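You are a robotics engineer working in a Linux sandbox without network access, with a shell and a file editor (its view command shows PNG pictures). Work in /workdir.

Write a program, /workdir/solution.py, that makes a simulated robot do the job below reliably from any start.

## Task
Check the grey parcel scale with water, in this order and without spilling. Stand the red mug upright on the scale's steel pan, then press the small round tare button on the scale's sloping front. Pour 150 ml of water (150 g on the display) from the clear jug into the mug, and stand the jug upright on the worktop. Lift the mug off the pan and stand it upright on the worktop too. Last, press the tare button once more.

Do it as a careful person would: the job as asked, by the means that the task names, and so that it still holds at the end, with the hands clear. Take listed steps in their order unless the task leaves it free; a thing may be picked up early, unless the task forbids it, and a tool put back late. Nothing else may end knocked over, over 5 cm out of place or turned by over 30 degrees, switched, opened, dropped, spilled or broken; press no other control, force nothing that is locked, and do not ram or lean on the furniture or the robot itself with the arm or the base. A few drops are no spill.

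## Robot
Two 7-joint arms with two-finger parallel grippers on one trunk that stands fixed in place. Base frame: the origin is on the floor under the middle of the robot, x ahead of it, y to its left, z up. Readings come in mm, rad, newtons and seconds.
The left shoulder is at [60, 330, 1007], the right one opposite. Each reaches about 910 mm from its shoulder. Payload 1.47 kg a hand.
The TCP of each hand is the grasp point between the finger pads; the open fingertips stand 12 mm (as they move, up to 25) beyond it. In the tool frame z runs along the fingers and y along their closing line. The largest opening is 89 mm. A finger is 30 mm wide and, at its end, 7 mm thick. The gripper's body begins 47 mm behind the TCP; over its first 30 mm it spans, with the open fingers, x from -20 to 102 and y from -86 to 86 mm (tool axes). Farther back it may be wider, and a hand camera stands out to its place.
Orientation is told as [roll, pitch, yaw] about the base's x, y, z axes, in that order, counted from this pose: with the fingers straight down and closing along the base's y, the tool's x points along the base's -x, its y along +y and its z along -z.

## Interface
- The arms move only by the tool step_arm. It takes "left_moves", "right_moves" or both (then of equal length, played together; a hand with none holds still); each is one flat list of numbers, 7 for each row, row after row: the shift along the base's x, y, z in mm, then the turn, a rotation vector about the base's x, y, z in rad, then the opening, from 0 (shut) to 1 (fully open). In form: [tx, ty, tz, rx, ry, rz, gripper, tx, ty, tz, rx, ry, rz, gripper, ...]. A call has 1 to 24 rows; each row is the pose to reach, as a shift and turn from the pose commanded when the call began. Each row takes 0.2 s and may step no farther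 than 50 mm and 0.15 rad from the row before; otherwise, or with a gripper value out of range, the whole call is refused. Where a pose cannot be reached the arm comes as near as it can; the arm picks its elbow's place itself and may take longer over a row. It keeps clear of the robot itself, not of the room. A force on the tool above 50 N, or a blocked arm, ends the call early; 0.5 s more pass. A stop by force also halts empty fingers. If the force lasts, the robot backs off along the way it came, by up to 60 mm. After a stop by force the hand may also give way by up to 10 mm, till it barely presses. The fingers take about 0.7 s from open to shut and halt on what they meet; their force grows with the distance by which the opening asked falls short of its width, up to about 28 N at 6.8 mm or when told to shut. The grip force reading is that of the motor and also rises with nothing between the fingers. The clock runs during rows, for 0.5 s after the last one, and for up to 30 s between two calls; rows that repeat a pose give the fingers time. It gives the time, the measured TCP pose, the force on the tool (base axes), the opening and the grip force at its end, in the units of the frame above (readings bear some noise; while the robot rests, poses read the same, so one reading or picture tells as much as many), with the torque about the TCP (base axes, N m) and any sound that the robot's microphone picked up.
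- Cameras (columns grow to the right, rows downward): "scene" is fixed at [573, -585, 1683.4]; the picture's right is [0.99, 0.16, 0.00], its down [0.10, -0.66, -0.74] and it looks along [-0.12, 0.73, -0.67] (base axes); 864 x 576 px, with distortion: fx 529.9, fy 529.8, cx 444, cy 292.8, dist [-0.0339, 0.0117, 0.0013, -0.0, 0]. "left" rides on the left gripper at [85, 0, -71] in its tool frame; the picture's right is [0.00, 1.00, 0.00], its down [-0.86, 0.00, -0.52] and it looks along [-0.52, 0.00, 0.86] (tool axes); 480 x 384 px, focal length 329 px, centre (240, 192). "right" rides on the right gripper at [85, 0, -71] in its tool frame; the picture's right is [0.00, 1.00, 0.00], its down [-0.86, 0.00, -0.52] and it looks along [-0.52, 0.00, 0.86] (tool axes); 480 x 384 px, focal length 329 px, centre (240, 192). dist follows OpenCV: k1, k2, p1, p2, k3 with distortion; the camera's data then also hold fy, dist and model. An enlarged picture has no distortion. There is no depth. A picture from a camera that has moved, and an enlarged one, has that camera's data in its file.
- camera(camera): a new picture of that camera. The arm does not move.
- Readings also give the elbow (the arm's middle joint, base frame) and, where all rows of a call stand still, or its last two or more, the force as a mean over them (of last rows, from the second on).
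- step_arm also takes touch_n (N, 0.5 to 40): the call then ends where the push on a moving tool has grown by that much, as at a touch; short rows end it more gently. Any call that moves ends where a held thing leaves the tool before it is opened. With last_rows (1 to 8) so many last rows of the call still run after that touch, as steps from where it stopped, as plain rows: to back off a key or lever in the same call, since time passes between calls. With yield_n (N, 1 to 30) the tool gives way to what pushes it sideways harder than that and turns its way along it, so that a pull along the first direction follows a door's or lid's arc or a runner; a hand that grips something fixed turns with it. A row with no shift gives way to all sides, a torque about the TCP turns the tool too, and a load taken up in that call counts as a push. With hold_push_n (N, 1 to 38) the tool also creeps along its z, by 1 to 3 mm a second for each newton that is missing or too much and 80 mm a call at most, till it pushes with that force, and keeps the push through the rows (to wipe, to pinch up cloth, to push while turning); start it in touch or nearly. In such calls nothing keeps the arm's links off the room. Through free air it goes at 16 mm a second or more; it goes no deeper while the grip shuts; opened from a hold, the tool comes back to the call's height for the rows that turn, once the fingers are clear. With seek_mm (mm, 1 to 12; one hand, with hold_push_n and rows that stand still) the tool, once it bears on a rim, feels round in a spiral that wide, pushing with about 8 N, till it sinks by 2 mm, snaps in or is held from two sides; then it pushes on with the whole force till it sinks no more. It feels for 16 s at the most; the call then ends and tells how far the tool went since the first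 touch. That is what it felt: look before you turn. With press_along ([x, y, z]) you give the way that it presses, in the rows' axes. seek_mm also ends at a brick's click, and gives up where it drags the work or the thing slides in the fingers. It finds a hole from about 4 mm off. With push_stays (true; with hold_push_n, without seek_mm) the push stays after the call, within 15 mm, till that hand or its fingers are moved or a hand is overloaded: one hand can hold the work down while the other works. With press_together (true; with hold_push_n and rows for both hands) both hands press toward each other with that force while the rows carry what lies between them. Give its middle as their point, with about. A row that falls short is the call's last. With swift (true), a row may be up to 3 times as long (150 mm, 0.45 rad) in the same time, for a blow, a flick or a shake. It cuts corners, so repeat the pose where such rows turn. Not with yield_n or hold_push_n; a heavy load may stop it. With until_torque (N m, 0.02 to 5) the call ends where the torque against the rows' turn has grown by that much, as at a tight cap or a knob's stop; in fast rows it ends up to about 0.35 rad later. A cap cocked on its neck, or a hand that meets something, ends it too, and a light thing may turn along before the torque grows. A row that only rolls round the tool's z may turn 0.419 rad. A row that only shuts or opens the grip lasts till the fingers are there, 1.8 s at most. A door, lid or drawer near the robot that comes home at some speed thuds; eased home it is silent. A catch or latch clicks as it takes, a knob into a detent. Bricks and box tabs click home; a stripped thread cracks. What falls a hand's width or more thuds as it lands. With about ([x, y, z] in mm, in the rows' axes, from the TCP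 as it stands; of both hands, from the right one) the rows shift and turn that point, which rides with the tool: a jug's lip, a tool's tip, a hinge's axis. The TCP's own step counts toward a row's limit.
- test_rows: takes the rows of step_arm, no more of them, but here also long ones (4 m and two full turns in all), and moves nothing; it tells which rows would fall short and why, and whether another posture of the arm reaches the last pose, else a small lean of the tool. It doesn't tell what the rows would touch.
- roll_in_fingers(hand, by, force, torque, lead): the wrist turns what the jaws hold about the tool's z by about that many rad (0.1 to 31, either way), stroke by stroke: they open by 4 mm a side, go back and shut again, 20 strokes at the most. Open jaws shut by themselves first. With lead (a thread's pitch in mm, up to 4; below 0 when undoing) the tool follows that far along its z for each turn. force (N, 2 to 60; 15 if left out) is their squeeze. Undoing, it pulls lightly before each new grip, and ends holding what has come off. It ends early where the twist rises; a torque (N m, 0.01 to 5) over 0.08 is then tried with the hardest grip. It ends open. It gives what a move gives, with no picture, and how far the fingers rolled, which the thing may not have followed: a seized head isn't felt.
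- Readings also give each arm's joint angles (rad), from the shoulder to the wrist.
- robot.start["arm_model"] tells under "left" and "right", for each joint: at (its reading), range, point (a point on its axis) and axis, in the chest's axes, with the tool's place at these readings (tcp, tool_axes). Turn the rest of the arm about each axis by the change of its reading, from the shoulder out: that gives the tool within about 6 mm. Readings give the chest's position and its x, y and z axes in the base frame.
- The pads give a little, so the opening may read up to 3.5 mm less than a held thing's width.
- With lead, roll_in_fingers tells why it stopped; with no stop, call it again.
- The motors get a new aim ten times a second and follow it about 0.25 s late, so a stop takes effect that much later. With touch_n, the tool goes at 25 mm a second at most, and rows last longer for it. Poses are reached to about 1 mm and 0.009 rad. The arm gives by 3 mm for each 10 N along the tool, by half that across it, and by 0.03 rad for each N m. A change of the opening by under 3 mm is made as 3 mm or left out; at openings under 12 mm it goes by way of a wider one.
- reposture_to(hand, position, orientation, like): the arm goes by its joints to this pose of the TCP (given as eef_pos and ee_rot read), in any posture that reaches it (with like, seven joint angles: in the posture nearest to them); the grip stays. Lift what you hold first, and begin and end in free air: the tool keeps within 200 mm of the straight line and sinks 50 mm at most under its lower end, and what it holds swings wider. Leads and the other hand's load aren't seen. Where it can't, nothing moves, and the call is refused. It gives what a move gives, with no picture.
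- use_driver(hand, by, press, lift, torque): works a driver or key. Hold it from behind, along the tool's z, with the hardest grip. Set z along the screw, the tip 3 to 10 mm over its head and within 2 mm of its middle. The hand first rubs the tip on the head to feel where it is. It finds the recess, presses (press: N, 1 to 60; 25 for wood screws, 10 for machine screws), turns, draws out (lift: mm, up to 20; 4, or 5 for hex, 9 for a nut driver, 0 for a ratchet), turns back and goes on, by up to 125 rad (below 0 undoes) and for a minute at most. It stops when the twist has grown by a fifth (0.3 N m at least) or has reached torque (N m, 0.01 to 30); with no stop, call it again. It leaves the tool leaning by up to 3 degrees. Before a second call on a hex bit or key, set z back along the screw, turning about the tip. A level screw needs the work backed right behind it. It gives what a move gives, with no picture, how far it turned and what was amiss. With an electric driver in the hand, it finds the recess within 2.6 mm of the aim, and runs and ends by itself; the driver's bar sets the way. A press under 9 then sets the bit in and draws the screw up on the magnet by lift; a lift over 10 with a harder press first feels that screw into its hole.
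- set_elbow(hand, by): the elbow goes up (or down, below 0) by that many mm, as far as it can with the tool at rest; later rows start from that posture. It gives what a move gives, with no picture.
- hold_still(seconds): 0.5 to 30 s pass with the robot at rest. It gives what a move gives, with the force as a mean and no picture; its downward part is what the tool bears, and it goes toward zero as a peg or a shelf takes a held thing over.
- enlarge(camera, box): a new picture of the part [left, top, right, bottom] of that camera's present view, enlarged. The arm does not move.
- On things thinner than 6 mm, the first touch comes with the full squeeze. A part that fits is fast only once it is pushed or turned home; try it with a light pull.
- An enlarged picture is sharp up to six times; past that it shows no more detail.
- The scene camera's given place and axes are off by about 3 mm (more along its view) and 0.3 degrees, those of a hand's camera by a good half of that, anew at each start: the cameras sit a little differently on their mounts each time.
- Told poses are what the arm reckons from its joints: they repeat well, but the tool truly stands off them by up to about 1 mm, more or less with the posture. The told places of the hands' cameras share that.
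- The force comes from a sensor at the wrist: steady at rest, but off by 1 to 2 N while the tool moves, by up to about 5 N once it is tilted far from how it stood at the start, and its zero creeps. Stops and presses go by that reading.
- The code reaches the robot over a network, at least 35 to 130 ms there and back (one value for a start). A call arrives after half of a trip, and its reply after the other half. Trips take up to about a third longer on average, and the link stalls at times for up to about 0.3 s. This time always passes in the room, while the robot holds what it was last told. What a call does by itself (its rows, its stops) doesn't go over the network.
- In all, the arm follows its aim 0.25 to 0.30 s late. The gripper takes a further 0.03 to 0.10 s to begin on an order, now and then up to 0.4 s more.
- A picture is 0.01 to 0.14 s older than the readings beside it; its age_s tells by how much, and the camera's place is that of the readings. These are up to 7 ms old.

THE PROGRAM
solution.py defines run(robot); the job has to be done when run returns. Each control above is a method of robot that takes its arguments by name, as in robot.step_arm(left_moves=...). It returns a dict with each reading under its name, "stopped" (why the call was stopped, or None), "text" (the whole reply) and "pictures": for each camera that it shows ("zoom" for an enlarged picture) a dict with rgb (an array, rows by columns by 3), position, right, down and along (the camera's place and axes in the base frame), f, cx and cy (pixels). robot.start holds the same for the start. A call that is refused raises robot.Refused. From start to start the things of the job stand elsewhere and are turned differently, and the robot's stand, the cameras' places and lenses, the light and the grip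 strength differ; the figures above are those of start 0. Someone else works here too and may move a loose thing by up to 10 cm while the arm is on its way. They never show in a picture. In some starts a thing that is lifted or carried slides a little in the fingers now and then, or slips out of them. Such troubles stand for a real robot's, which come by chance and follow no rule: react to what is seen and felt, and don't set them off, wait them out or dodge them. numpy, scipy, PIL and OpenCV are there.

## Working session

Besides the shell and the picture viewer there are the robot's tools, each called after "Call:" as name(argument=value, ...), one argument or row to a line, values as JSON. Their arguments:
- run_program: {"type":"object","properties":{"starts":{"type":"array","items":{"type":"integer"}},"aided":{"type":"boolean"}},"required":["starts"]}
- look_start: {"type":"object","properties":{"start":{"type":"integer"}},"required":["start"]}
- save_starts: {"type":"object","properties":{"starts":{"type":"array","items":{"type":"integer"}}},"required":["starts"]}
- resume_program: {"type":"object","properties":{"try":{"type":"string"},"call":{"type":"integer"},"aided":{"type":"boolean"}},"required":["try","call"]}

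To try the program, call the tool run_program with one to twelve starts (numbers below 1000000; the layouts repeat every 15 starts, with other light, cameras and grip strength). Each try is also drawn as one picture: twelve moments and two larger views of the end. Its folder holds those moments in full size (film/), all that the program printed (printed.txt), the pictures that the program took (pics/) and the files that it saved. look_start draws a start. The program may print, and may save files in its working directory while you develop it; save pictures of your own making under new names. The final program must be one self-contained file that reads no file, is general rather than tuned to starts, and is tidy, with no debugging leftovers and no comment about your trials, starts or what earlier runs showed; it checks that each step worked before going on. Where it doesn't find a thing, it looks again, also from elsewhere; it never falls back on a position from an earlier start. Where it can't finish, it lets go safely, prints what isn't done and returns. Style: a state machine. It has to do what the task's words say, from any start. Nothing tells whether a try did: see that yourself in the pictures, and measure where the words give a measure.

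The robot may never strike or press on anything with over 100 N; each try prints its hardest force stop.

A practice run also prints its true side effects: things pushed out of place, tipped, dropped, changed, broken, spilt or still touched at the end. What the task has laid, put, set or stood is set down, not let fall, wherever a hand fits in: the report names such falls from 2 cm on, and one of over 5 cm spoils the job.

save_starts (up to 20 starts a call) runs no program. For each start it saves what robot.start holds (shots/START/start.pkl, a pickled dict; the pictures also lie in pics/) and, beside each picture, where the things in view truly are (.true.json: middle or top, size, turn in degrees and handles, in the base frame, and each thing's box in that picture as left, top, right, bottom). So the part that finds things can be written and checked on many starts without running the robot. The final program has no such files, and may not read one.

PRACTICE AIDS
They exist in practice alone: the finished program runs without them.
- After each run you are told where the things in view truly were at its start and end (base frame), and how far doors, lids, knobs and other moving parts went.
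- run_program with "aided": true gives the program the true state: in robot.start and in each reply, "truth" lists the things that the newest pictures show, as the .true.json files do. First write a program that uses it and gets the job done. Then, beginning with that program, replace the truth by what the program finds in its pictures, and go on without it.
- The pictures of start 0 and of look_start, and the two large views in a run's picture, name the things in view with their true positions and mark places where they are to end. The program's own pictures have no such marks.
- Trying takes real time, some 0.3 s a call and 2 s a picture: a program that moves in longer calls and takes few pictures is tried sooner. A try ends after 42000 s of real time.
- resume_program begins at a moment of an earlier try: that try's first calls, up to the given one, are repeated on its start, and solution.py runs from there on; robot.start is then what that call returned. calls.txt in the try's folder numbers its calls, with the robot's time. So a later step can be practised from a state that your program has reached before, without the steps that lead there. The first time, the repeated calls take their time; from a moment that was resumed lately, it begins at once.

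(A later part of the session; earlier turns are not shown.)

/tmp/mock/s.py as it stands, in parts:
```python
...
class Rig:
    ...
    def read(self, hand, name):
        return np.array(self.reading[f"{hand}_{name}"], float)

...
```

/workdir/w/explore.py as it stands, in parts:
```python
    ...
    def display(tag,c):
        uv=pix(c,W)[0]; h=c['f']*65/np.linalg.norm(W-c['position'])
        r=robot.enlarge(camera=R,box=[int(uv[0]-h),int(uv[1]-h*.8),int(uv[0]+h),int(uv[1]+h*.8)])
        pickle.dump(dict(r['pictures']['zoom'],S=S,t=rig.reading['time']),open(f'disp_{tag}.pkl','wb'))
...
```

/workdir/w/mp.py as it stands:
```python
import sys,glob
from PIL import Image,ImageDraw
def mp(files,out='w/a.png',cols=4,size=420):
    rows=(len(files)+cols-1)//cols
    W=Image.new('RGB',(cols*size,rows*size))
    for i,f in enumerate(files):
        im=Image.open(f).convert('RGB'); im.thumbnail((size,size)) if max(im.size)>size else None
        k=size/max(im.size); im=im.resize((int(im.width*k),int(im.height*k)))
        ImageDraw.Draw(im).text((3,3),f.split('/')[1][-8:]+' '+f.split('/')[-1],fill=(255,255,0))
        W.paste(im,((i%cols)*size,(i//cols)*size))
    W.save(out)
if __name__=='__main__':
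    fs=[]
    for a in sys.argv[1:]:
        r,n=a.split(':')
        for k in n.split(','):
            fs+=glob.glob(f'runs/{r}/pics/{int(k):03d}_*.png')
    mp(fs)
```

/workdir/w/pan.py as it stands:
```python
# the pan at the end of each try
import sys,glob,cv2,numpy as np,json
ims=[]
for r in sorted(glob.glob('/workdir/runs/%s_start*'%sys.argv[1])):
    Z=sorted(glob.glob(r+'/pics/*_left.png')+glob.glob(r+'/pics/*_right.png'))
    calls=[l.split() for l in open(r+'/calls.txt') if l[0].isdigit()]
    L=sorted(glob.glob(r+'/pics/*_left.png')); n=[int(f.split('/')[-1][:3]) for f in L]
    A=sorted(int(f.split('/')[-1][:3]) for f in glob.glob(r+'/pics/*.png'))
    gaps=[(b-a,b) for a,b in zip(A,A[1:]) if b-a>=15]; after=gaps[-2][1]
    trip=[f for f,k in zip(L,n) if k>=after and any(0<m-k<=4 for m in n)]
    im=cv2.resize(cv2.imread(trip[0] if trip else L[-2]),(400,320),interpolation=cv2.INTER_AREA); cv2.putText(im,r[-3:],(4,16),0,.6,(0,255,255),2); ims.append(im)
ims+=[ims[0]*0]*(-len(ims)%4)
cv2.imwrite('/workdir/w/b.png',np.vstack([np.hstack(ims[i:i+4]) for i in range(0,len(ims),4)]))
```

View /workdir/w/a.png

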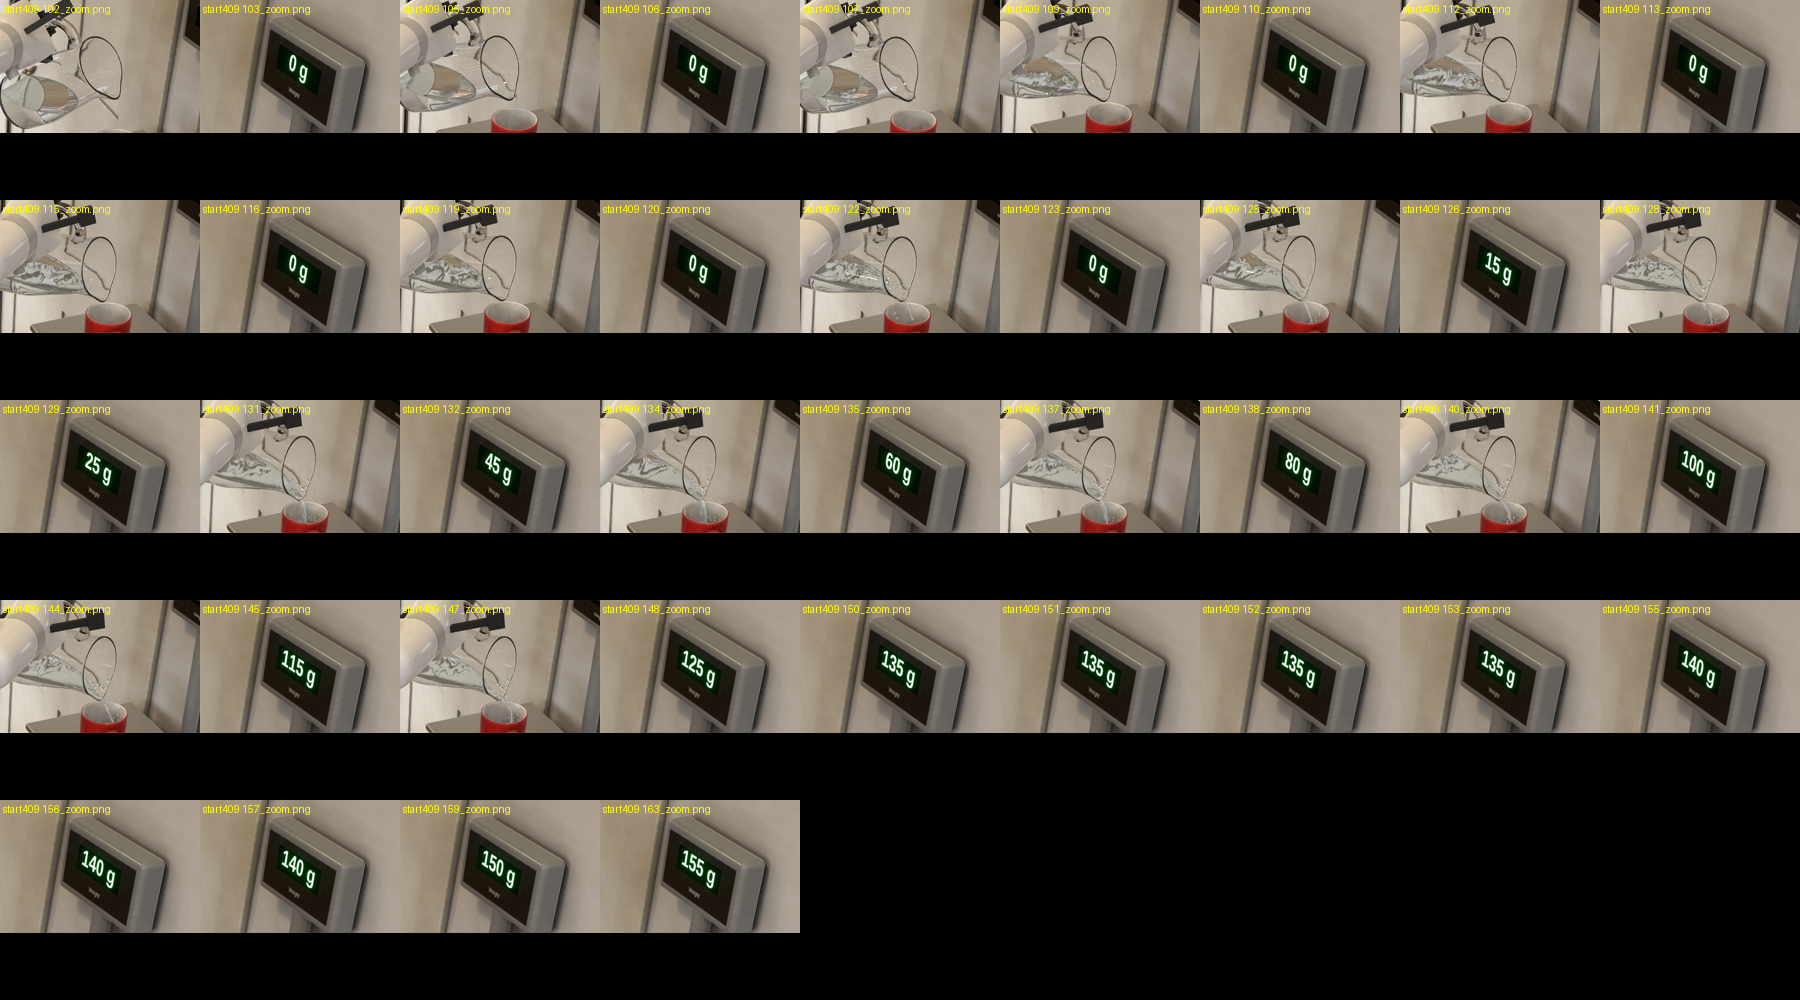

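```bash
cd /workdir; grep -n -i "dribbl\|cling\|trickl" -r src_old src_bak_0*/ w/*.py | cut -c1-220 | head -20; for d in runs/*; do n=$(grep -c "display.*tilt" $d/printed.txt 2>/dev/null); [ "${n:-0}" -gt 8 ] && echo -n "$(basename $d):$n "; done; echo; f=$(ls -d runs/03[5-9]*| head -1); for f in $(ls -d runs/039* runs/038*| head -2); do echo $f; grep "display.*tilt" $f/printed.txt | cut -c1-150; done
```

```text
src_bak_030/m_job.py:559:        """Tilts the jug on, ever more slowly, till the last of the water trickles in."""
src_bak_032/m_job.py:572:        """Tilts the jug on, ever more slowly, till the last of the water trickles in."""
src_bak_035/m_job.py:597:        """Tilts the jug on, ever more slowly, till the last of the water trickles in."""
src_bak_040/m_job.py:635:        """Tilts the jug on, ever more slowly, till the last of the water trickles in."""
w/solution_final_031.py:1916:        """Tilts the jug on, ever more slowly, till the last of the water trickles in."""
w/solution_final_040.py:2005:        """Tilts the jug on, ever more slowly, till the last of the water trickles in."""
019_start1:20 019_start10:27 019_start12:33 019_start2:27 019_start5:26 028_start10:27 028_start12:37 028_start4:39 028_start7:29 028_start8:28 028_start9:35 029_start210:59 029_start211:26 029_start212:32 029_start213:31 029_start215:30 029_start216:38 030_start218:33 030_start219:43 030_start221:46 030_start222:23 030_start223:31 030_start224:29 033_start301:28 033_start306:25 033_start308:39 033_start309:27 033_start310:36 033_start312:27 034_start308:31 034_start310:19 034_start312:49 034_start316:27 034_start317:26 034_start326:34 035_start308:35 035_start309:33 035_start310:36 035_start312:37 035_start317:25 
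runs/038_start306
runs/039_start306
```

```bash
cd /workdir; cat > w/pours.py <<'E'
import glob,re,numpy as np
def load():
    out={}
    for d in sorted(glob.glob('runs/0[23]*_start*')):
        try: L=open(d+'/printed.txt').read().split('\n')
        except: continue
        rows=[]
        for l in L:
            m=re.match(r'\[\s*([\d.]+)\|.*display (\w+) (-?\d+) tilt ([\d.]+)',l)
            if m: rows.append((float(m[1]),int(m[3]),float(m[4])))
        if len(rows)>8: out[d[5:]]=np.array(rows)
    return out
if __name__=='__main__':
    for k,r in load().items():
        if k[:3] in('034','035','030'):
            i=np.argmax(r[:,1]>0); print(k,' '.join(f'{t-r[i,0]:.1f}:{g:.0f}@{a:.1f}' for t,g,a in r[max(i-2,0):]))
E
python3 w/pours.py; sed -n '/def let_run/,/def pour/p' src_bak_028/m_job.py; ls src_old; grep -n "def pour" -A60 src_old/*job*.py | head -90
```

```text
030_start218 -2.1:0@76.6 -1.1:0@77.9 0.0:10@78.6 0.9:25@79.9 2.1:40@80.8 3.2:65@81.6 4.3:75@82.4 5.2:100@83.2 6.4:110@83.8 7.3:125@83.9 8.4:135@83.8 8.4:135@83.8 8.4:135@83.8 9.5:145@83.9 9.5:145@83.9 9.5:145@83.9 9.5:145@83.9 9.5:145@83.9 9.5:145@83.9 9.5:145@83.9 9.5:145@83.9 9.5:145@83.9 9.5:145@83.9 9.5:145@83.9 9.5:145@83.9 9.5:145@83.9 11.9:150@84.3 15.6:150@58.6
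030_start219 -2.1:0@77.2 -1.0:0@78.5 0.0:15@79.4 1.1:30@80.5 2.0:50@81.4 3.2:65@82.5 4.2:90@83.1 5.3:105@83.9 6.2:125@84.1 6.2:125@84.1 6.2:130@84.1 6.2:130@84.1 6.2:130@84.1 6.2:130@84.1 6.2:130@84.1 6.2:130@84.1 6.2:135@84.1 6.2:135@84.1 6.2:135@84.1 6.2:135@84.1 8.4:140@83.9 8.4:140@83.9 8.4:140@83.9 8.4:140@83.9 8.4:140@83.9 8.4:145@83.9 8.4:145@83.9 8.4:145@83.9 8.4:145@83.9 8.4:145@83.9 8.4:145@83.9 8.4:145@83.9 8.4:145@83.9 8.4:145@83.9 8.4:145@83.9 8.4:150@83.9 13.8:150@60.1
030_start221 -1.9:0@73.8 -0.9:0@75.0 0.0:10@76.1 0.9:20@77.3 2.5:45@78.1 3.5:60@79.0 4.4:75@79.8 5.2:90@80.7 6.2:110@81.3 7.1:125@81.3 7.1:125@81.3 7.1:130@81.3 7.1:130@81.3 7.1:130@81.3 7.1:130@81.3 7.1:130@81.3 7.1:130@81.3 7.1:135@81.3 7.1:135@81.3 7.1:135@81.3 7.1:135@81.3 8.7:140@81.3 8.7:140@81.3 8.7:140@81.3 8.7:145@81.3 8.7:145@81.3 8.7:145@81.3 8.7:145@81.3 8.7:145@81.3 8.7:145@81.3 8.7:145@81.3 8.7:145@81.3 8.7:145@81.3 8.7:145@81.3 8.7:145@81.3 8.7:145@81.3 8.7:145@81.3 8.7:145@81.3 8.7:150@81.3 13.8:145@58.3 15.9:145@78.3 16.7:150@78.8 20.2:150@58.1
030_start222 -2.1:0@70.4 -1.2:0@71.7 0.0:15@73.0 0.9:30@73.9 1.8:45@74.8 2.7:65@75.3 4.5:100@76.3 5.4:115@76.7 6.3:125@76.7 7.3:135@76.7 7.3:135@76.7 7.3:135@76.7 7.3:135@76.7 9.3:145@76.7 9.3:145@76.7 9.3:145@76.7 9.3:145@76.7 9.3:145@76.7 9.3:145@76.7 10.8:150@77.1 14.2:150@58.1
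030_start223 -2.1:0@73.6 -1.1:0@74.8 0.0:10@76.2 1.2:35@77.5 2.3:45@78.3 3.3:75@79.2 4.6:90@79.5 5.5:105@80.3 6.7:120@80.8 7.8:135@80.8 7.8:135@80.8 7.8:135@80.8 7.8:135@80.8 7.8:135@80.8 7.8:140@80.8 7.8:140@80.8 7.8:140@80.8 7.8:140@80.8 7.8:140@80.8 7.8:145@80.8 7.8:145@80.8 7.8:145@80.8 7.8:145@80.8 7.8:145@80.8 7.8:145@80.8 7.8:145@80.8 7.8:150@80.8 13.4:150@57.0
030_start224 -2.3:0@75.5 -1.0:0@76.8 0.0:10@78.0 1.5:25@79.5 2.7:45@80.3 4.0:60@81.2 5.0:85@82.0 6.3:100@82.7 7.4:120@83.1 8.7:130@83.5 8.7:130@83.5 9.9:140@83.4 9.9:140@83.4 9.9:140@83.4 9.9:140@83.4 9.9:140@83.4 9.9:145@83.4 9.9:145@83.4 9.9:145@83.4 9.9:145@83.4 9.9:145@83.4 9.9:145@83.4 9.9:145@83.4 9.9:150@83.4 15.8:150@58.6
034_start308 -2.2:0@75.9 -1.1:0@77.2 0.0:10@78.2 2.0:40@79.7 3.2:55@80.5 4.3:65@81.2 5.4:85@82.6 6.7:110@83.3 7.8:120@83.3 8.9:130@83.6 9.8:140@83.6 9.8:140@83.6 9.8:140@83.6 9.8:140@83.6 9.8:140@83.6 9.8:145@83.6 9.8:145@83.6 9.8:145@83.6 9.8:145@83.6 9.8:145@83.6 9.8:145@83.6 9.8:145@83.6 9.8:145@83.6 9.8:150@83.6 15.1:150@57.9
034_start310 -2.2:0@76.3 -1.0:0@77.1 0.0:15@78.6 1.0:25@79.4 2.0:40@80.4 3.1:70@81.5 4.3:85@82.1 5.3:100@82.9 6.3:120@83.1 8.2:135@83.1 8.2:135@83.1 9.2:140@83.3 10.0:150@83.4 13.8:150@58.5
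034_start312 -2.2:0@74.4 -1.1:0@75.4 0.0:10@76.5 1.2:25@77.6 3.2:60@78.8 4.3:75@79.5 5.5:95@80.2 7.4:120@80.8 8.6:130@80.8 9.6:140@80.8 9.6:140@80.8 9.6:140@80.8 9.6:140@80.8 9.6:140@80.8 9.6:140@80.8 9.6:140@80.8 9.6:145@80.8 9.6:145@80.8 9.6:145@80.8 9.6:145@80.8 9.6:145@80.8 9.6:145@80.8 9.6:145@80.8 9.6:145@80.8 9.6:145@80.8 9.6:145@80.8 9.6:145@80.8 9.6:145@80.8 9.6:150@80.8 15.4:145@59.7 18.0:145@77.9 19.3:145@78.4 21.0:145@78.5 22.0:145@79.0 23.1:145@79.1 24.9:145@79.7 25.8:145@79.7 26.8:145@80.2 27.8:145@80.3 28.7:145@80.4 29.7:145@80.9 30.6:145@80.9 31.6:145@81.5 32.6:150@82.0 36.2:150@57.7
034_start316 -2.1:0@73.8 -1.1:0@74.9 0.0:20@76.1 1.3:40@77.0 2.3:55@77.9 3.4:75@78.3 4.4:95@79.5 5.5:115@79.9 6.6:125@79.9 7.6:135@79.9 7.6:135@79.9 7.6:135@79.9 7.6:135@79.9 8.8:145@79.9 8.8:145@79.9 8.8:145@79.9 8.8:145@79.9 8.8:145@79.9 8.8:145@79.9 8.8:145@79.9 8.8:145@79.9 8.8:150@79.9 13.2:150@58.3
034_start317 -2.2:0@72.5 -1.0:0@73.8 0.0:10@75.1 1.1:25@76.2 2.2:50@77.1 3.3:70@78.0 4.3:85@78.5 5.4:100@79.1 6.4:120@79.5 7.6:130@79.7 7.6:135@79.7 8.5:140@79.7 8.5:140@79.7 8.5:140@79.7 8.5:140@79.7 8.5:140@79.7 8.5:140@79.7 8.5:140@79.7 8.5:140@79.7 8.5:140@79.7 10.0:150@80.1 13.6:150@58.8
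034_start326 -1.9:0@77.5 -0.9:0@78.7 0.0:10@79.9 1.0:25@80.9 2.0:45@82.1 3.8:80@82.5 4.8:90@83.4 5.8:105@83.8 6.8:120@84.4 7.8:130@84.4 7.8:130@84.4 7.8:130@84.4 9.0:140@84.4 9.0:140@84.4 9.0:140@84.4 9.0:140@84.4 9.0:140@84.4 9.0:140@84.4 9.0:140@84.4 9.0:145@84.4 9.0:145@84.4 9.0:145@84.4 9.0:145@84.4 9.0:145@84.4 9.0:145@84.4 9.0:145@84.4 9.0:150@84.4 14.9:150@57.8
035_start308 -2.2:0@77.8 -1.1:0@78.9 0.0:15@80.0 1.1:30@81.2 2.2:50@82.2 3.3:70@83.0 4.4:90@83.6 5.5:105@84.3 6.6:120@84.7 7.7:130@84.7 8.6:140@84.7 8.6:140@84.7 8.6:140@84.7 8.6:140@84.7 8.6:140@84.7 8.6:140@84.7 8.6:140@84.7 8.6:145@84.7 8.6:145@84.7 8.6:145@84.7 8.6:145@84.7 8.6:145@84.7 8.6:145@84.7 8.6:145@84.7 8.6:145@84.7 8.6:145@84.7 8.6:150@84.7 14.2:150@58.1
035_start309 -2.2:0@76.3 -1.2:0@77.3 0.0:10@78.5 1.1:25@79.6 2.1:40@80.7 3.1:55@81.6 4.1:80@82.2 5.1:95@82.9 6.9:125@83.3 7.9:130@83.3 7.9:130@83.3 8.9:135@83.8 9.7:145@83.6 9.7:145@83.6 9.7:145@83.6 9.7:145@83.6 9.7:145@83.6 9.7:145@83.6 9.7:145@83.6 9.7:145@83.6 9.7:145@83.6 9.7:145@83.6 9.7:145@83.6 9.7:145@83.6 9.7:145@83.6 11.5:150@84.0 15.4:150@58.1
035_start310 -2.3:0@75.9 -1.2:0@76.9 0.0:10@78.0 1.2:25@79.4 2.2:35@80.2 3.2:55@81.0 4.3:75@82.0 5.3:90@82.8 6.3:110@83.3 7.3:125@83.3 7.3:125@83.3 7.3:130@83.3 7.3:130@83.3 7.3:130@83.3 7.3:130@83.3 7.3:130@83.3 7.3:130@83.3 8.9:140@83.4 8.9:140@83.4 8.9:140@83.4 8.9:145@83.4 8.9:145@83.4 8.9:145@83.4 8.9:145@83.4 8.9:145@83.4 8.9:145@83.4 8.9:145@83.4 8.9:145@83.4 8.9:145@83.4 8.9:150@83.4 13.6:150@58.3
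035_start312 -2.5:0@74.4 -1.3:0@75.7 0.0:15@77.0 1.2:30@78.0 3.1:60@78.8 4.3:75@79.6 6.2:100@80.5 7.4:115@81.0 8.5:130@81.5 8.5:130@81.5 8.5:135@81.5 8.5:135@81.5 8.5:135@81.5 8.5:135@81.5 8.5:135@81.5 8.5:135@81.5 8.5:140@81.5 8.5:140@81.5 8.5:140@81.5 8.5:140@81.5 8.5:140@81.5 8.5:140@81.5 8.5:140@81.5 8.5:145@81.5 8.5:145@81.5 8.5:145@81.5 8.5:145@81.5 8.5:145@81.5 8.5:145@81.5 8.5:145@81.5 8.5:150@81.5 15.3:150@58.0
035_start317 -2.1:0@72.4 -1.0:0@73.5 0.0:10@74.7 1.1:20@75.9 2.2:35@76.8 3.2:60@78.1 4.2:80@78.5 5.4:95@79.2 6.4:95@79.8 7.6:100@80.5 8.7:100@81.3 9.7:105@82.6 11.0:125@83.2 12.2:135@83.2 12.2:135@83.2 13.1:145@83.6 13.1:145@83.6 13.1:145@83.6 13.1:145@83.6 13.1:150@83.6 17.3:155@58.3
    def let_run(self):
        """Tilts the jug on, ever more slowly, till the water that is on its way makes up the rest."""
        tilt, readings = self.brimming - 2, []
        self.tilt_to(tilt)
        now = self.rig.reading["time"]
        for _ in range(150):
            grams = self.grams()
            now = max(now, self.rig.reading["time"]) + LOOK_TIME
            readings.append((now, grams))
            times, amounts = (np.array(readings) - [now, 0]).T
            recent = times >= min(-2.2, times[-3:][0])
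            flow, amount = np.polyfit(times[recent], amounts[recent], 1) if len(times) > 2 else (0, grams)
            missing = TARGET_GRAMS - AFTER_RUN - np.clip(amount, grams - TOLERANCE / 2, grams + TOLERANCE / 2)
            if missing <= 0:
                break
            if tilt > min(self.brimming + 12 + (grams - amounts[0]) / 20, POUR_END + 5):
                raise Trouble("the water doesn't reach the mug")
            if missing > 1.4 * flow:
                wanted = np.clip(missing / 2.8, 5, 22)
                tilt += np.clip(0.8 * flow / ML_PER_DEGREE + 0.06 * (wanted - flow), -1.5, 1.2)
                self.tilt_to(tilt)
        self.brimming = tilt - 1

    def pour(self):
a_head.py
b_geom.py
c_arm.py
d_ways.py
e_rig.py
f_view.py
g_display.py
h_fit.py
i_jug.py
j_mug.py
j_scale.py
k_eyes.py
m_job.py
384:    def pouring_tool(self, tilt, spare=0):
385-        return pouring_jug(self.things["mug"], self.way.heading, tilt, spare) @ inv(self.held)
386-
387-    def brimming_tilt(self):
388-        return float(np.interp(self.water, *WATER_HELD))
389-
390-    def aim(self):
391-        hand = self.way.hand
392-        self.carry(self.way.legs["carry"].poses, mm=18, degrees=3)
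393-        self.held = self.way.held @ turn(Y, -6, HANDLE_BAR)
394-        self.glance("mug")
395-        if not self.mug_is_on_pan():
396-            raise Trouble("the mug has left the pan")
397-        self.carry([self.pouring_tool(tilt, 25) for tilt in (46, 52)], mm=10, degrees=2)
398-        self.see_held_jug()
399-        poses = [self.pouring_tool(tilt, 10) for tilt in (55, 60)] + [self.pouring_tool(t) for t in (70, 80, 90)]
400-        tools, links = self.rig.arms[hand].balls(self.rig.arms[hand].track(poses, self.rig.joints(hand)))
401-        self.display_camera, _ = self.find_display_camera([*links, *carry_balls(tools @ self.held, JUG_BALLS)])
402-        self.carry([self.pouring_tool(min(61, self.brimming_tilt() - 12), 8)], mm=10, degrees=2)
403-        self.see_held_jug()
404-        return "pour"
405-
406-    def grams(self):
407-        for _ in range(4):
408-            grams = self.eyes.grams(self.display_camera, self.scale)
409-            if grams is not None:
410-                return grams
411-        raise Trouble("the display can't be read")
412-
413-    def tilt_to(self, tilt, degrees=3.0):
414-        now = lean_of(self.rig.aim[self.way.hand] @ self.held)
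415-        tilts = np.linspace(now, tilt, int(abs(tilt - now) / degrees) + 2)[1:]
416-        if self.rig.step(self.way.hand, [self.pouring_tool(t) for t in tilts]):
417-            raise Trouble("the arm can't tilt the jug")
418-
419:    def pour(self):
420-        tilt = self.brimming_tilt() - 3
421-        try:
422-            for _ in range(4):
423-                grams = self.grams()
424-                if grams >= TARGET_GRAMS - TOLERANCE:
425-                    break
426-                tilt = self.let_run(tilt, grams) - 2
427-                self.tilt_to(tilt - 12, 4)
428-                self.rig.wait(0.5)
429-        finally:
430-            self.tilt_to(55)
431-        grams = self.grams()
432-        if grams < TARGET_GRAMS - 2 * TOLERANCE:
433-            raise Trouble(f"only {grams} g are in the mug")
434-        self.poured = True
435-        print(f"{grams} g poured")
436-        return "stand_jug"
437-
438-    def let_run(self, tilt, grams):
439-        """Tilts on until the water that is on its way makes up the rest, ever more slowly. Returns the last tilt."""
440-        self.tilt_to(tilt)
441-        first, readings = grams, [(self.rig.reading["time"] - 1, grams)]
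442-        for _ in range(60):
443-            readings.append((self.rig.reading["time"], self.grams()))
444-            (then, before), (now, grams) = readings[-3:][0], readings[-1]
445-            flow = (grams - before) / (now - then)
446-            if grams + flow * 0.9 >= TARGET_GRAMS - 2:
447-                break
448-            if tilt > min(self.brimming_tilt() + 12 + (grams - first) / 20, POUR_END + 5):
449-                raise Trouble("the water doesn't reach the mug")
450-            wanted = np.clip((TARGET_GRAMS - grams) / 2.8, 6, 25)
451-            tilt += np.clip(0.8 * flow / ML_PER_DEGREE + 0.06 * (wanted - flow), -1.5, 1.2)
452-            self.tilt_to(tilt)
453-        return tilt
454-
455-    def stand_jug(self):
456-        self.set_down_jug()
457-        self.find("jug")
458-        return "take_mug"
459-
460-    def clear(self):
461-        for hand in HANDS:
462-            self.park(hand)
463-        self.find("jug")
464-        self.find("mug")
465-        return "take_mug" if self.mug_is_on_pan() else "done"
466-
467-
468-# For each state: what is left undone if it fails for good, and the state that tries it again.
469-STATES = {
470-    "survey": ("finding the mug, the jug and the scale", "survey"),
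471-    "take_mug": ("taking the mug", "take_mug"),
472-    "stand_mug": ("standing the mug in its place", "take_mug"),
473-    "tare": ("pressing the tare button", "tare"),
```

```bash
cd /workdir; cat > w/pourfit.py <<'E'
# fit a flow model to the logged pours; times of looks come from calls.txt
import glob,re,sys,numpy as np,pickle
from scipy.optimize import least_squares
sys.path.insert(0,'w')
from pours import load
data={}
for k,r in load().items():
    if k[:3] in('019',) or k in('035_start317','033_start317'): continue
    calls=[(float(l.split()[1]),l.split()[3]) for l in open(f'runs/{k}/calls.txt')]
    T=np.array([c[0] for c in calls]); rows=[]; steps=[]
    for t in np.unique(r[:,0]):
        rr=r[r[:,0]==t]
        i=min((j for j,c in enumerate(calls) if c[1] in('step_arm','hold_still','reposture_to')),key=lambda j:abs(T[j]-t))
        j=i+1
        while j<len(calls) and calls[j][1] in('enlarge','camera'): j+=1
        ts=T[i+1:j][-len(rr):]
        if len(ts)<len(rr): continue
        steps.append((T[i],rr[0,2]))
        rows+=[(a,b) for a,b in zip(ts,rr[:,1])]
    rows,steps=np.array(rows),np.array(steps)
    i0=np.argmax(rows[:,1]>0); t0=rows[i0,0]
    back=[t for t,a in steps if t>t0 and a<65]
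    if not back: continue
    fin=rows[rows[:,0]>=back[0]][0,1]
    rows=rows[(rows[:,0]>t0-2.6)&(rows[:,0]<back[0])]; steps=steps[(steps[:,0]>t0-3.7)&(steps[:,0]<back[0])&(steps[:,1]>65)]
    data[k]=(rows-[t0,0],steps-[t0,0],fin)
def sim(rows,steps,b,g,tau,p,lag=0.25):
    dt=0.05; t=np.arange(-4,rows[-1,0]+0.3,dt)
    kt=np.ravel([[s-0.5,s-0.15] for s in steps[1:,0]]); ka=np.ravel(np.c_[steps[:-1,1],steps[1:,1]])
    tilt=np.interp(t,kt,ka); m=0; M=[]
    for a in tilt:
        e=max((a-b)*g-m,0); q=10*(e/(10*tau))**p; m+=q*dt; M.append(m+0.12*q)
    return np.interp(rows[:,0]-lag,t,M),q
for p in (1,1.3,1.5,2,2.5):
    out=[]
    for k,(rows,steps,fin) in data.items():
        b0=steps[steps[:,0]<0.1][-1,1]-1
        s=least_squares(lambda x:sim(rows,steps,*x,p)[0]-rows[:,1],[b0,28,2],bounds=([50,10,.3],[95,60,10]))
        m,q=sim(rows,steps,*s.x,p); out.append([*s.x,np.sqrt(np.mean(s.fun**2)),m[-1],q,fin])
    out=np.array(out); print(p,'median',np.median(out,0).round(2),'sd',out.std(0).round(2))
    if p==1.5: np.set_printoptions(precision=1,suppress=True); [print(k,o) for k,o in zip(data,out)]
E
python3 w/pourfit.py
```

```text
1 median [ 75.95  23.84   2.59   1.7  147.19   4.08 150.  ] sd [2.01 1.23 0.32 0.27 1.29 1.31 1.61]
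1.3 median [ 75.71  24.01   3.34   1.73 147.45   4.22 150.  ] sd [2.01 1.28 0.45 0.28 1.35 1.19 1.61]
1.5 median [ 75.49  24.12   3.88   1.75 147.54   4.36 150.  ] sd [2.01 1.31 0.54 0.29 1.38 1.15 1.61]
028_start10 [ 75.5  25.9   3.9   1.8 143.6   5.5 145. ]
028_start12 [ 71.4  24.6   4.2   1.6 146.5   4.  150. ]
028_start4 [ 75.3  23.3   4.4   2.  147.1   5.2 150. ]
028_start7 [ 76.   22.5   3.9   2.4 147.4   4.2 150. ]
028_start8 [ 74.3  24.3   3.8   1.5 146.2   4.3 150. ]
028_start9 [ 75.7  22.6   4.2   1.8 147.5   3.6 150. ]
029_start210 [ 76.1  24.6   3.6   1.7 147.9   3.1 145. ]
029_start211 [ 73.7  23.6   4.4   1.7 148.5   5.4 150. ]
029_start212 [ 72.9  24.3   4.5   1.9 149.1   5.5 150. ]
029_start213 [ 76.5  25.3   4.3   1.8 147.6   4.8 150. ]
029_start215 [ 74.6  25.5   5.3   1.4 148.2   6.  150. ]
029_start216 [ 74.   23.3   4.2   1.9 148.7   5.  150. ]
030_start218 [ 76.6  22.5   3.5   1.9 150.7   4.1 150. ]
030_start219 [ 77.1  23.8   3.5   1.6 146.6   2.7 150. ]
030_start221 [ 73.9  22.6   3.6   1.6 147.9   3.8 145. ]
030_start222 [ 70.7  27.4   3.6   1.6 149.4   5.  150. ]
030_start223 [ 73.7  24.1   4.1   2.  147.1   4.7 150. ]
030_start224 [ 76.   22.5   3.8   1.4 147.7   3.1 150. ]
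033_start301 [ 73.9  26.6   4.7   2.4 149.1   6.9 150. ]
033_start306 [ 80.1  24.2   3.6   1.5 146.8   2.7 150. ]
033_start308 [ 77.1  24.3   3.2   1.8 147.6   3.2 150. ]
033_start309 [ 75.8  23.9   3.8   1.7 146.9   4.  150. ]
033_start310 [ 75.7  24.    4.2   1.7 147.5   5.1 150. ]
033_start312 [ 70.   25.4   4.5   1.8 148.4   5.1 150. ]
034_start308 [ 75.5  21.4   4.4   2.4 147.5   4.4 150. ]
034_start310 [ 75.9  23.1   4.1   2.5 146.8   5.1 150. ]
034_start312 [ 74.5  26.1   3.8   1.7 147.6   2.8 145. ]
034_start316 [ 73.5  26.2   3.9   2.1 146.5   3.7 150. ]
034_start317 [ 73.   25.    3.5   1.8 147.5   6.4 150. ]
034_start326 [ 77.7  23.9   3.3   1.6 146.3   2.5 150. ]
035_start308 [ 77.7  23.6   3.8   1.5 147.    3.3 150. ]
035_start309 [ 76.5  24.    3.8   1.8 151.7   5.4 150. ]
035_start310 [ 75.5  24.1   5.4   1.7 147.7   6.2 150. ]
035_start312 [ 75.   24.6   2.7   1.5 146.5   3.  150. ]
2 median [ 74.8  24.3   5.2   1.8 147.7   4.5 150. ] sd [2.  1.4 0.8 0.3 1.4 1.1 1.6]
2.5 median [ 74.3  24.5   6.6   1.8 147.7   4.6 150. ] sd [2.  1.4 1.  0.3 1.4 1.1 1.6]
```

```bash
cd /workdir; cat > w/poursim.py <<'E'
import numpy as np,math,random,collections
class World:
    def __init__(s,seed):
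        r=s.r=random.Random(seed)
        s.p=r.choice((1,1.3,1.5,2)); s.tau={1:2.6,1.3:3.3,1.5:3.9,2:5.2}[s.p]*r.uniform(.75,1.3); s.g=r.gauss(24,1.6)
        s.rtt=r.uniform(.035,.13); s.lag=r.uniform(.05,.3); s.noise=r.uniform(.3,1.2); s.push=r.uniform(.08,.25)
        s.t=0; s.m=0; s.b=r.uniform(-1,5); s.keys=[(0,-15)]; s.h=[(0,0)]*60; s.acc=0; s.time=0; s.looks=0; s.low=0
    def half(s): return s.rtt/2*(1+s.r.expovariate(4))+(s.r.uniform(0,.3) if s.r.random()<.02 else 0)
    def go(s,d):
        s.acc+=d
        while s.acc>=.02:
            s.acc-=.02; s.t+=.02; k=s.keys[-6:]; a=np.interp(s.t,[x[0] for x in k],[x[1] for x in k])
            e=max((a-s.b)*s.g-s.m,0); q=10*(e/(10*s.tau))**s.p; s.m+=q*.02; s.h.append((s.m,q))
    def grams(s):
        s.looks+=1; s.go(s.half()); m,q=s.h[-1-int((s.lag+s.r.uniform(.01,.14))/.02)]; s.go(s.half()+.015)
        return 5*round((m+s.push*q+s.r.gauss(0,s.noise)*min(q/5,1.5)**.5)/5)
    def tilt_to(s,a,deg=3):
        s.go(s.half()); a0=s.keys[-1][1]; n=int(abs(a-a0)/deg)+1
        s.keys+=[(s.t+.22,a0),(s.t+.32+.2*n,a+s.r.gauss(0,.08))]; s.go(.2*n+.5); s.time=round(s.t,1); s.go(s.half())
    def lip(s): s.go(2*s.half()+.07)
    def wait(s,d): s.go(s.half()+d+.5); s.time=round(s.t,1); s.go(s.half())
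def old(w,brim):
    tilt,readings=brim-2,[]; w.tilt_to(tilt); w.lip(); now=w.time
    for _ in range(200):
        grams=w.grams(); now=max(now,w.time)+.12; readings.append((now,grams))
        times,amounts=(np.array(readings)-[now,0]).T; recent=times>=min(-2.2,times[-3:][0])
        flow,amount=np.polyfit(times[recent],amounts[recent],1) if len(times)>2 else (0,grams)
        if grams+.55*max(flow,0)>=150: break
        missing=147.5-np.clip(amount,grams-2.5,grams+1)
        if missing>1.4*flow:
            tilt+=np.clip(.8*flow/30+.06*(np.clip(missing/2.8,5,22)-flow),-1.5,1.2); w.tilt_to(tilt)
            if missing>30: w.lip()
    return tilt-1
def make(al=.6,be=.35,band=2,run=.4,goal=149.3,guard=1.6,floor=3,div=3.2,gain=.6,least=.15,known=True):
    def new(w,brim):
        look=(w.rtt*1.25+.02)*w.r.uniform(.8,1.25) if known else .12
        tilt=brim-2; w.tilt_to(tilt); w.lip(); amount,flow=w.grams(),0.
        def on(amount,flow,dt): f=math.exp(-dt/2.6); return amount+flow*2.6*(1-f),flow*f
        for _ in range(300):
            grams=w.grams(); amount,flow=on(amount,flow,look)
            off=min(max(amount,grams-band),grams+band)-amount
            amount,flow=amount+al*off,max(flow+be*off,0)
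            missing=goal-amount
            if missing<run*flow: break
            more=float(np.clip(gain*(np.clip(missing/div,floor,22)*1.3-flow)/9,-1.5,1.2))
            if missing>guard*flow and (abs(more)>least or missing>30):
                tilt+=more; w.tilt_to(tilt); dt=.7+look
                if missing>30: w.lip(); dt+=look+.07
                amount,flow=on(amount,flow,dt); flow=max(flow+9*more,0)
        return tilt-1
    return new
def trial(ctl,seed):
    w=World(seed); brim=0
    for n in range(6):
        g=w.grams()
        if g>=150: break
        brim=ctl(w,brim); w.tilt_to(-18,4); w.wait(1)
    return w.m,n,w.t,w.looks
def score(ctl,N=400):
    r=np.array([trial(ctl,s) for s in range(N)])
    return 'over %.1f%% topup %.1f%% mean %.1f sd %.1f max %.1f time %.0f looks %.0f'%(100*(r[:,0]>=152.5).mean(),100*(r[:,1]>1).mean(),r[:,0].mean(),r[:,0].std(),r[:,0].max(),r[:,2].mean(),r[:,3].mean())
if __name__=='__main__':
    print('old',score(old))
    for kw in ({},dict(known=False),dict(floor=2),dict(div=4),dict(div=4,floor=2),dict(al=1),dict(be=.2),dict(be=.6),dict(band=2.5),dict(band=1.5),dict(goal=148.7),dict(guard=1.2),dict(guard=2.2)):
        print(kw,score(make(**kw)),flush=True)
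E
timeout 560 python3 w/poursim.py
```

```text
old over 3.5% topup 29.2% mean 149.6 sd 1.3 max 155.5 time 26 looks 30
{} over 0.5% topup 0.0% mean 149.9 sd 0.9 max 153.1 time 26 looks 58
{'known': False} over 1.0% topup 0.0% mean 149.9 sd 0.9 max 153.7 time 26 looks 56
{'floor': 2} over 0.0% topup 0.0% mean 149.7 sd 0.7 max 152.3 time 27 looks 70
{'div': 4} over 0.2% topup 0.2% mean 149.8 sd 0.8 max 153.0 time 29 looks 70
{'div': 4, 'floor': 2} over 0.0% topup 0.0% mean 149.7 sd 0.8 max 152.5 time 31 looks 99
{'al': 1} over 0.0% topup 0.8% mean 149.6 sd 0.9 max 152.4 time 27 looks 59
{'be': 0.2} over 0.5% topup 0.0% mean 150.1 sd 0.8 max 152.8 time 27 looks 63
{'be': 0.6} over 1.2% topup 0.2% mean 149.8 sd 1.0 max 154.3 time 25 looks 54
{'band': 2.5} over 1.8% topup 0.0% mean 150.2 sd 0.9 max 153.5 time 26 looks 62
{'band': 1.5} over 1.2% topup 0.0% mean 149.5 sd 1.0 max 154.1 time 26 looks 54
{'goal': 148.7} over 0.2% topup 1.0% mean 149.2 sd 0.9 max 153.7 time 26 looks 59
{'guard': 1.2} over 1.2% topup 0.0% mean 149.9 sd 0.9 max 153.1 time 26 looks 58
{'guard': 2.2} over 0.2% topup 0.0% mean 149.8 sd 0.8 max 153.1 time 26 looks 60
```

```bash
cd /workdir; cat > w/poursim2.py <<'E'
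import sys; sys.path.insert(0,'w')
from poursim import *
def make2(be=.25,band=2.5,run=.4,goal=149.5,guard=2,floor=3,div=2.5,top=28,gain=.6,least=.15):
    def new(w,brim):
        tilt=brim-2; w.tilt_to(tilt); w.lip(); amount,flow=w.grams(),0.; now=w.time
        for _ in range(300):
            grams=w.grams(); before,now=now,max(now,w.time)+.12
            f=math.exp((before-now)/2.6); exp=amount+flow*2.6*(1-f)
            amount=min(max(exp,grams-band),grams+band); flow=max(flow*f+be*(amount-exp),0)
            flow+=9*getattr(w,'more',0); w.more=0; flow=max(flow,0)
            missing=goal-amount
            if missing<run*flow: break
            more=float(np.clip(gain*(np.clip(missing/div,floor,top)-flow)/9,-1.5,1.2))
            if missing>guard*flow and (abs(more)>least or missing>30):
                tilt+=more; w.tilt_to(tilt); w.more=more
                if missing>30: w.lip()
        return tilt-1
    return new
if __name__=='__main__':
    from multiprocessing import Pool
    def job(kw): return kw,score(make2(**kw),600)
    with Pool(2) as p:
        for r in p.imap(job,[{},dict(band=2),dict(band=3),dict(be=.15),dict(be=.35),dict(floor=2.5),dict(div=3),dict(div=3,floor=2.5),dict(goal=150,run=.55),dict(goal=150,run=.55,div=3,top=24),dict(guard=1.5),dict(gain=.9,least=.2,top=24,div=3)]): print(*r,flush=True)
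E
timeout 560 python3 w/poursim2.py
```

```text
{} over 4.7% topup 0.0% mean 150.5 sd 1.0 max 153.8 time 30 looks 78
{'band': 2} over 1.2% topup 0.0% mean 149.9 sd 0.9 max 153.1 time 29 looks 72
{'band': 3} over 5.2% topup 0.0% mean 150.6 sd 1.1 max 154.1 time 31 looks 81
{'be': 0.15} over 6.8% topup 0.0% mean 150.7 sd 1.1 max 153.9 time 31 looks 83
{'be': 0.35} over 3.3% topup 0.0% mean 150.3 sd 1.0 max 153.3 time 29 looks 74
{'floor': 2.5} over 7.0% topup 0.0% mean 150.7 sd 1.1 max 154.1 time 32 looks 90
{'div': 3} over 2.8% topup 0.0% mean 150.4 sd 1.0 max 153.6 time 33 looks 91
{'div': 3, 'floor': 2.5} over 7.5% topup 0.0% mean 150.6 sd 1.1 max 154.0 time 35 looks 112
{'goal': 150, 'run': 0.55} over 8.8% topup 0.0% mean 150.8 sd 1.1 max 154.4 time 30 looks 77
{'goal': 150, 'run': 0.55, 'div': 3, 'top': 24} over 6.3% topup 0.0% mean 150.8 sd 1.1 max 153.5 time 35 looks 92
{'guard': 1.5} over 4.7% topup 0.0% mean 150.5 sd 1.0 max 153.8 time 30 looks 77
{'gain': 0.9, 'least': 0.2, 'top': 24, 'div': 3} over 2.2% topup 0.2% mean 150.3 sd 1.0 max 154.2 time 31 looks 80
```

```bash
cd /workdir; python3 - <<'E'
import re
s=open('w/poursim.py').read()
s=s.replace("k=s.keys[-6:]; a=np.interp(s.t,[x[0] for x in k],[x[1] for x in k])","(t0,a0),(t1,a1)=s.keys[-2:]; a=a0+(a1-a0)*min(max((s.t-t0)/(t1-t0),0),1)").replace("s.keys=[(0,-15)]","s.keys=[(-1,-15),(0,-15)]")
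open('w/poursim.py','w').write(s)
E
cat > w/poursim3.py <<'E'
import sys; sys.path.insert(0,'w')
from poursim2 import *
from multiprocessing import Pool
def job(i):
    r=random.Random(i); kw=dict(be=r.choice((.15,.25,.35)),band=r.choice((1.5,2,2.5)),run=r.choice((.3,.4,.5,.6)),goal=r.choice((148,148.5,149,149.5,150)),guard=r.choice((1.5,2)),floor=r.choice((3,4,5)),div=r.choice((2.5,3,3.5)),top=25,gain=r.choice((.6,.9)),least=r.choice((.15,.2,.25)))
    if kw['gain']*kw['floor']/9<kw['least']+.08: return 99,kw,''
    R=np.array([trial(make2(**kw),s) for s in range(400)]); m=R[:,0]
    return np.sqrt(np.mean((m-149.6)**2))+3*(R[:,1]>1).mean()+R[:,3].mean()/400,kw,'over %.1f%% topup %.1f%% mean %.1f sd %.2f time %.0f looks %.0f'%(100*(m>=152.5).mean(),100*(R[:,1]>1).mean(),m.mean(),m.std(),R[:,2].mean(),R[:,3].mean())
with Pool(2) as p: out=sorted(p.map(job,range(260)),key=lambda x:x[0])
for o in out[:14]: print('%.2f'%o[0],*o[1:])
E
time timeout 570 python3 w/poursim3.py
```

```text
1.02 {'be': 0.25, 'band': 2, 'run': 0.3, 'goal': 149, 'guard': 2, 'floor': 3, 'div': 3.5, 'top': 25, 'gain': 0.9, 'least': 0.15} over 0.5% topup 0.0% mean 149.4 sd 0.82 time 31 looks 72
1.02 {'be': 0.15, 'band': 2, 'run': 0.4, 'goal': 149.5, 'guard': 2, 'floor': 5, 'div': 3.5, 'top': 25, 'gain': 0.6, 'least': 0.2} over 0.2% topup 0.5% mean 149.7 sd 0.80 time 34 looks 79
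1.03 {'be': 0.35, 'band': 2.5, 'run': 0.4, 'goal': 149, 'guard': 1.5, 'floor': 4, 'div': 3.5, 'top': 25, 'gain': 0.6, 'least': 0.15} over 0.0% topup 1.0% mean 149.5 sd 0.80 time 34 looks 78
1.04 {'be': 0.15, 'band': 2.5, 'run': 0.4, 'goal': 149, 'guard': 2, 'floor': 5, 'div': 3.5, 'top': 25, 'gain': 0.6, 'least': 0.25} over 0.0% topup 0.2% mean 149.5 sd 0.78 time 36 looks 100
1.05 {'be': 0.25, 'band': 2.5, 'run': 0.6, 'goal': 149.5, 'guard': 1.5, 'floor': 3, 'div': 3.5, 'top': 25, 'gain': 0.9, 'least': 0.15} over 0.2% topup 0.2% mean 149.7 sd 0.85 time 31 looks 72
1.05 {'be': 0.25, 'band': 2.5, 'run': 0.3, 'goal': 148.5, 'guard': 2, 'floor': 5, 'div': 3.5, 'top': 25, 'gain': 0.6, 'least': 0.15} over 0.0% topup 0.8% mean 149.1 sd 0.71 time 33 looks 70
1.07 {'be': 0.25, 'band': 2, 'run': 0.3, 'goal': 149, 'guard': 2, 'floor': 4, 'div': 3, 'top': 25, 'gain': 0.9, 'least': 0.2} over 0.2% topup 1.0% mean 149.2 sd 0.79 time 29 looks 66
1.07 {'be': 0.15, 'band': 2.5, 'run': 0.3, 'goal': 149, 'guard': 1.5, 'floor': 4, 'div': 3, 'top': 25, 'gain': 0.9, 'least': 0.25} over 0.5% topup 0.0% mean 149.8 sd 0.85 time 31 looks 76
1.08 {'be': 0.25, 'band': 2.5, 'run': 0.3, 'goal': 148.5, 'guard': 1.5, 'floor': 3, 'div': 2.5, 'top': 25, 'gain': 0.9, 'least': 0.15} over 0.0% topup 1.0% mean 149.3 sd 0.83 time 28 looks 62
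1.09 {'be': 0.15, 'band': 2.5, 'run': 0.3, 'goal': 149, 'guard': 1.5, 'floor': 5, 'div': 3.5, 'top': 25, 'gain': 0.6, 'least': 0.15} over 1.5% topup 0.2% mean 149.8 sd 0.89 time 33 looks 64
1.11 {'be': 0.15, 'band': 2, 'run': 0.5, 'goal': 149.5, 'guard': 2, 'floor': 4, 'div': 2.5, 'top': 25, 'gain': 0.9, 'least': 0.2} over 0.2% topup 1.5% mean 149.5 sd 0.91 time 28 looks 62
1.12 {'be': 0.35, 'band': 2.5, 'run': 0.6, 'goal': 149.5, 'guard': 1.5, 'floor': 5, 'div': 3.5, 'top': 25, 'gain': 0.6, 'least': 0.15} over 0.2% topup 1.2% mean 149.5 sd 0.92 time 32 looks 61
1.12 {'be': 0.25, 'band': 2.5, 'run': 0.3, 'goal': 148.5, 'guard': 1.5, 'floor': 4, 'div': 3, 'top': 25, 'gain': 0.9, 'least': 0.15} over 0.0% topup 0.8% mean 149.2 sd 0.84 time 29 looks 59
1.13 {'be': 0.15, 'band': 2.5, 'run': 0.5, 'goal': 149, 'guard': 2, 'floor': 4, 'div': 3.5, 'top': 25, 'gain': 0.9, 'least': 0.15} over 0.0% topup 2.2% mean 149.3 sd 0.84 time 32 looks 68
real	0m44.259s
user	1m25.752s
sys	0m0.024s
```

```bash
cd /workdir; python3 - <<'E'
import sys,json; sys.path.insert(0,'w')
from mp import mp
import glob,numpy as np
from PIL import Image
def jugpics(run):
    out=[]
    for f in sorted(glob.glob(f'runs/{run}/pics/*_zoom.png')):
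        a=np.array(Image.open(f).convert('RGB')).astype(int); h,w=a.shape[:2]
        c=a[h//3:2*h//3,w//3:2*w//3]
        if (c.sum(2)<120).mean()<0.15 and 100<int(f.split('/')[-1][:3])<185: out.append(f)
    return out
fs=jugpics('040_start404')[3:15]+jugpics('041_start412')[4:16]
mp(fs,cols=6,size=330)
E
python3 w/pan.py 041
```

```text
(no output)
```

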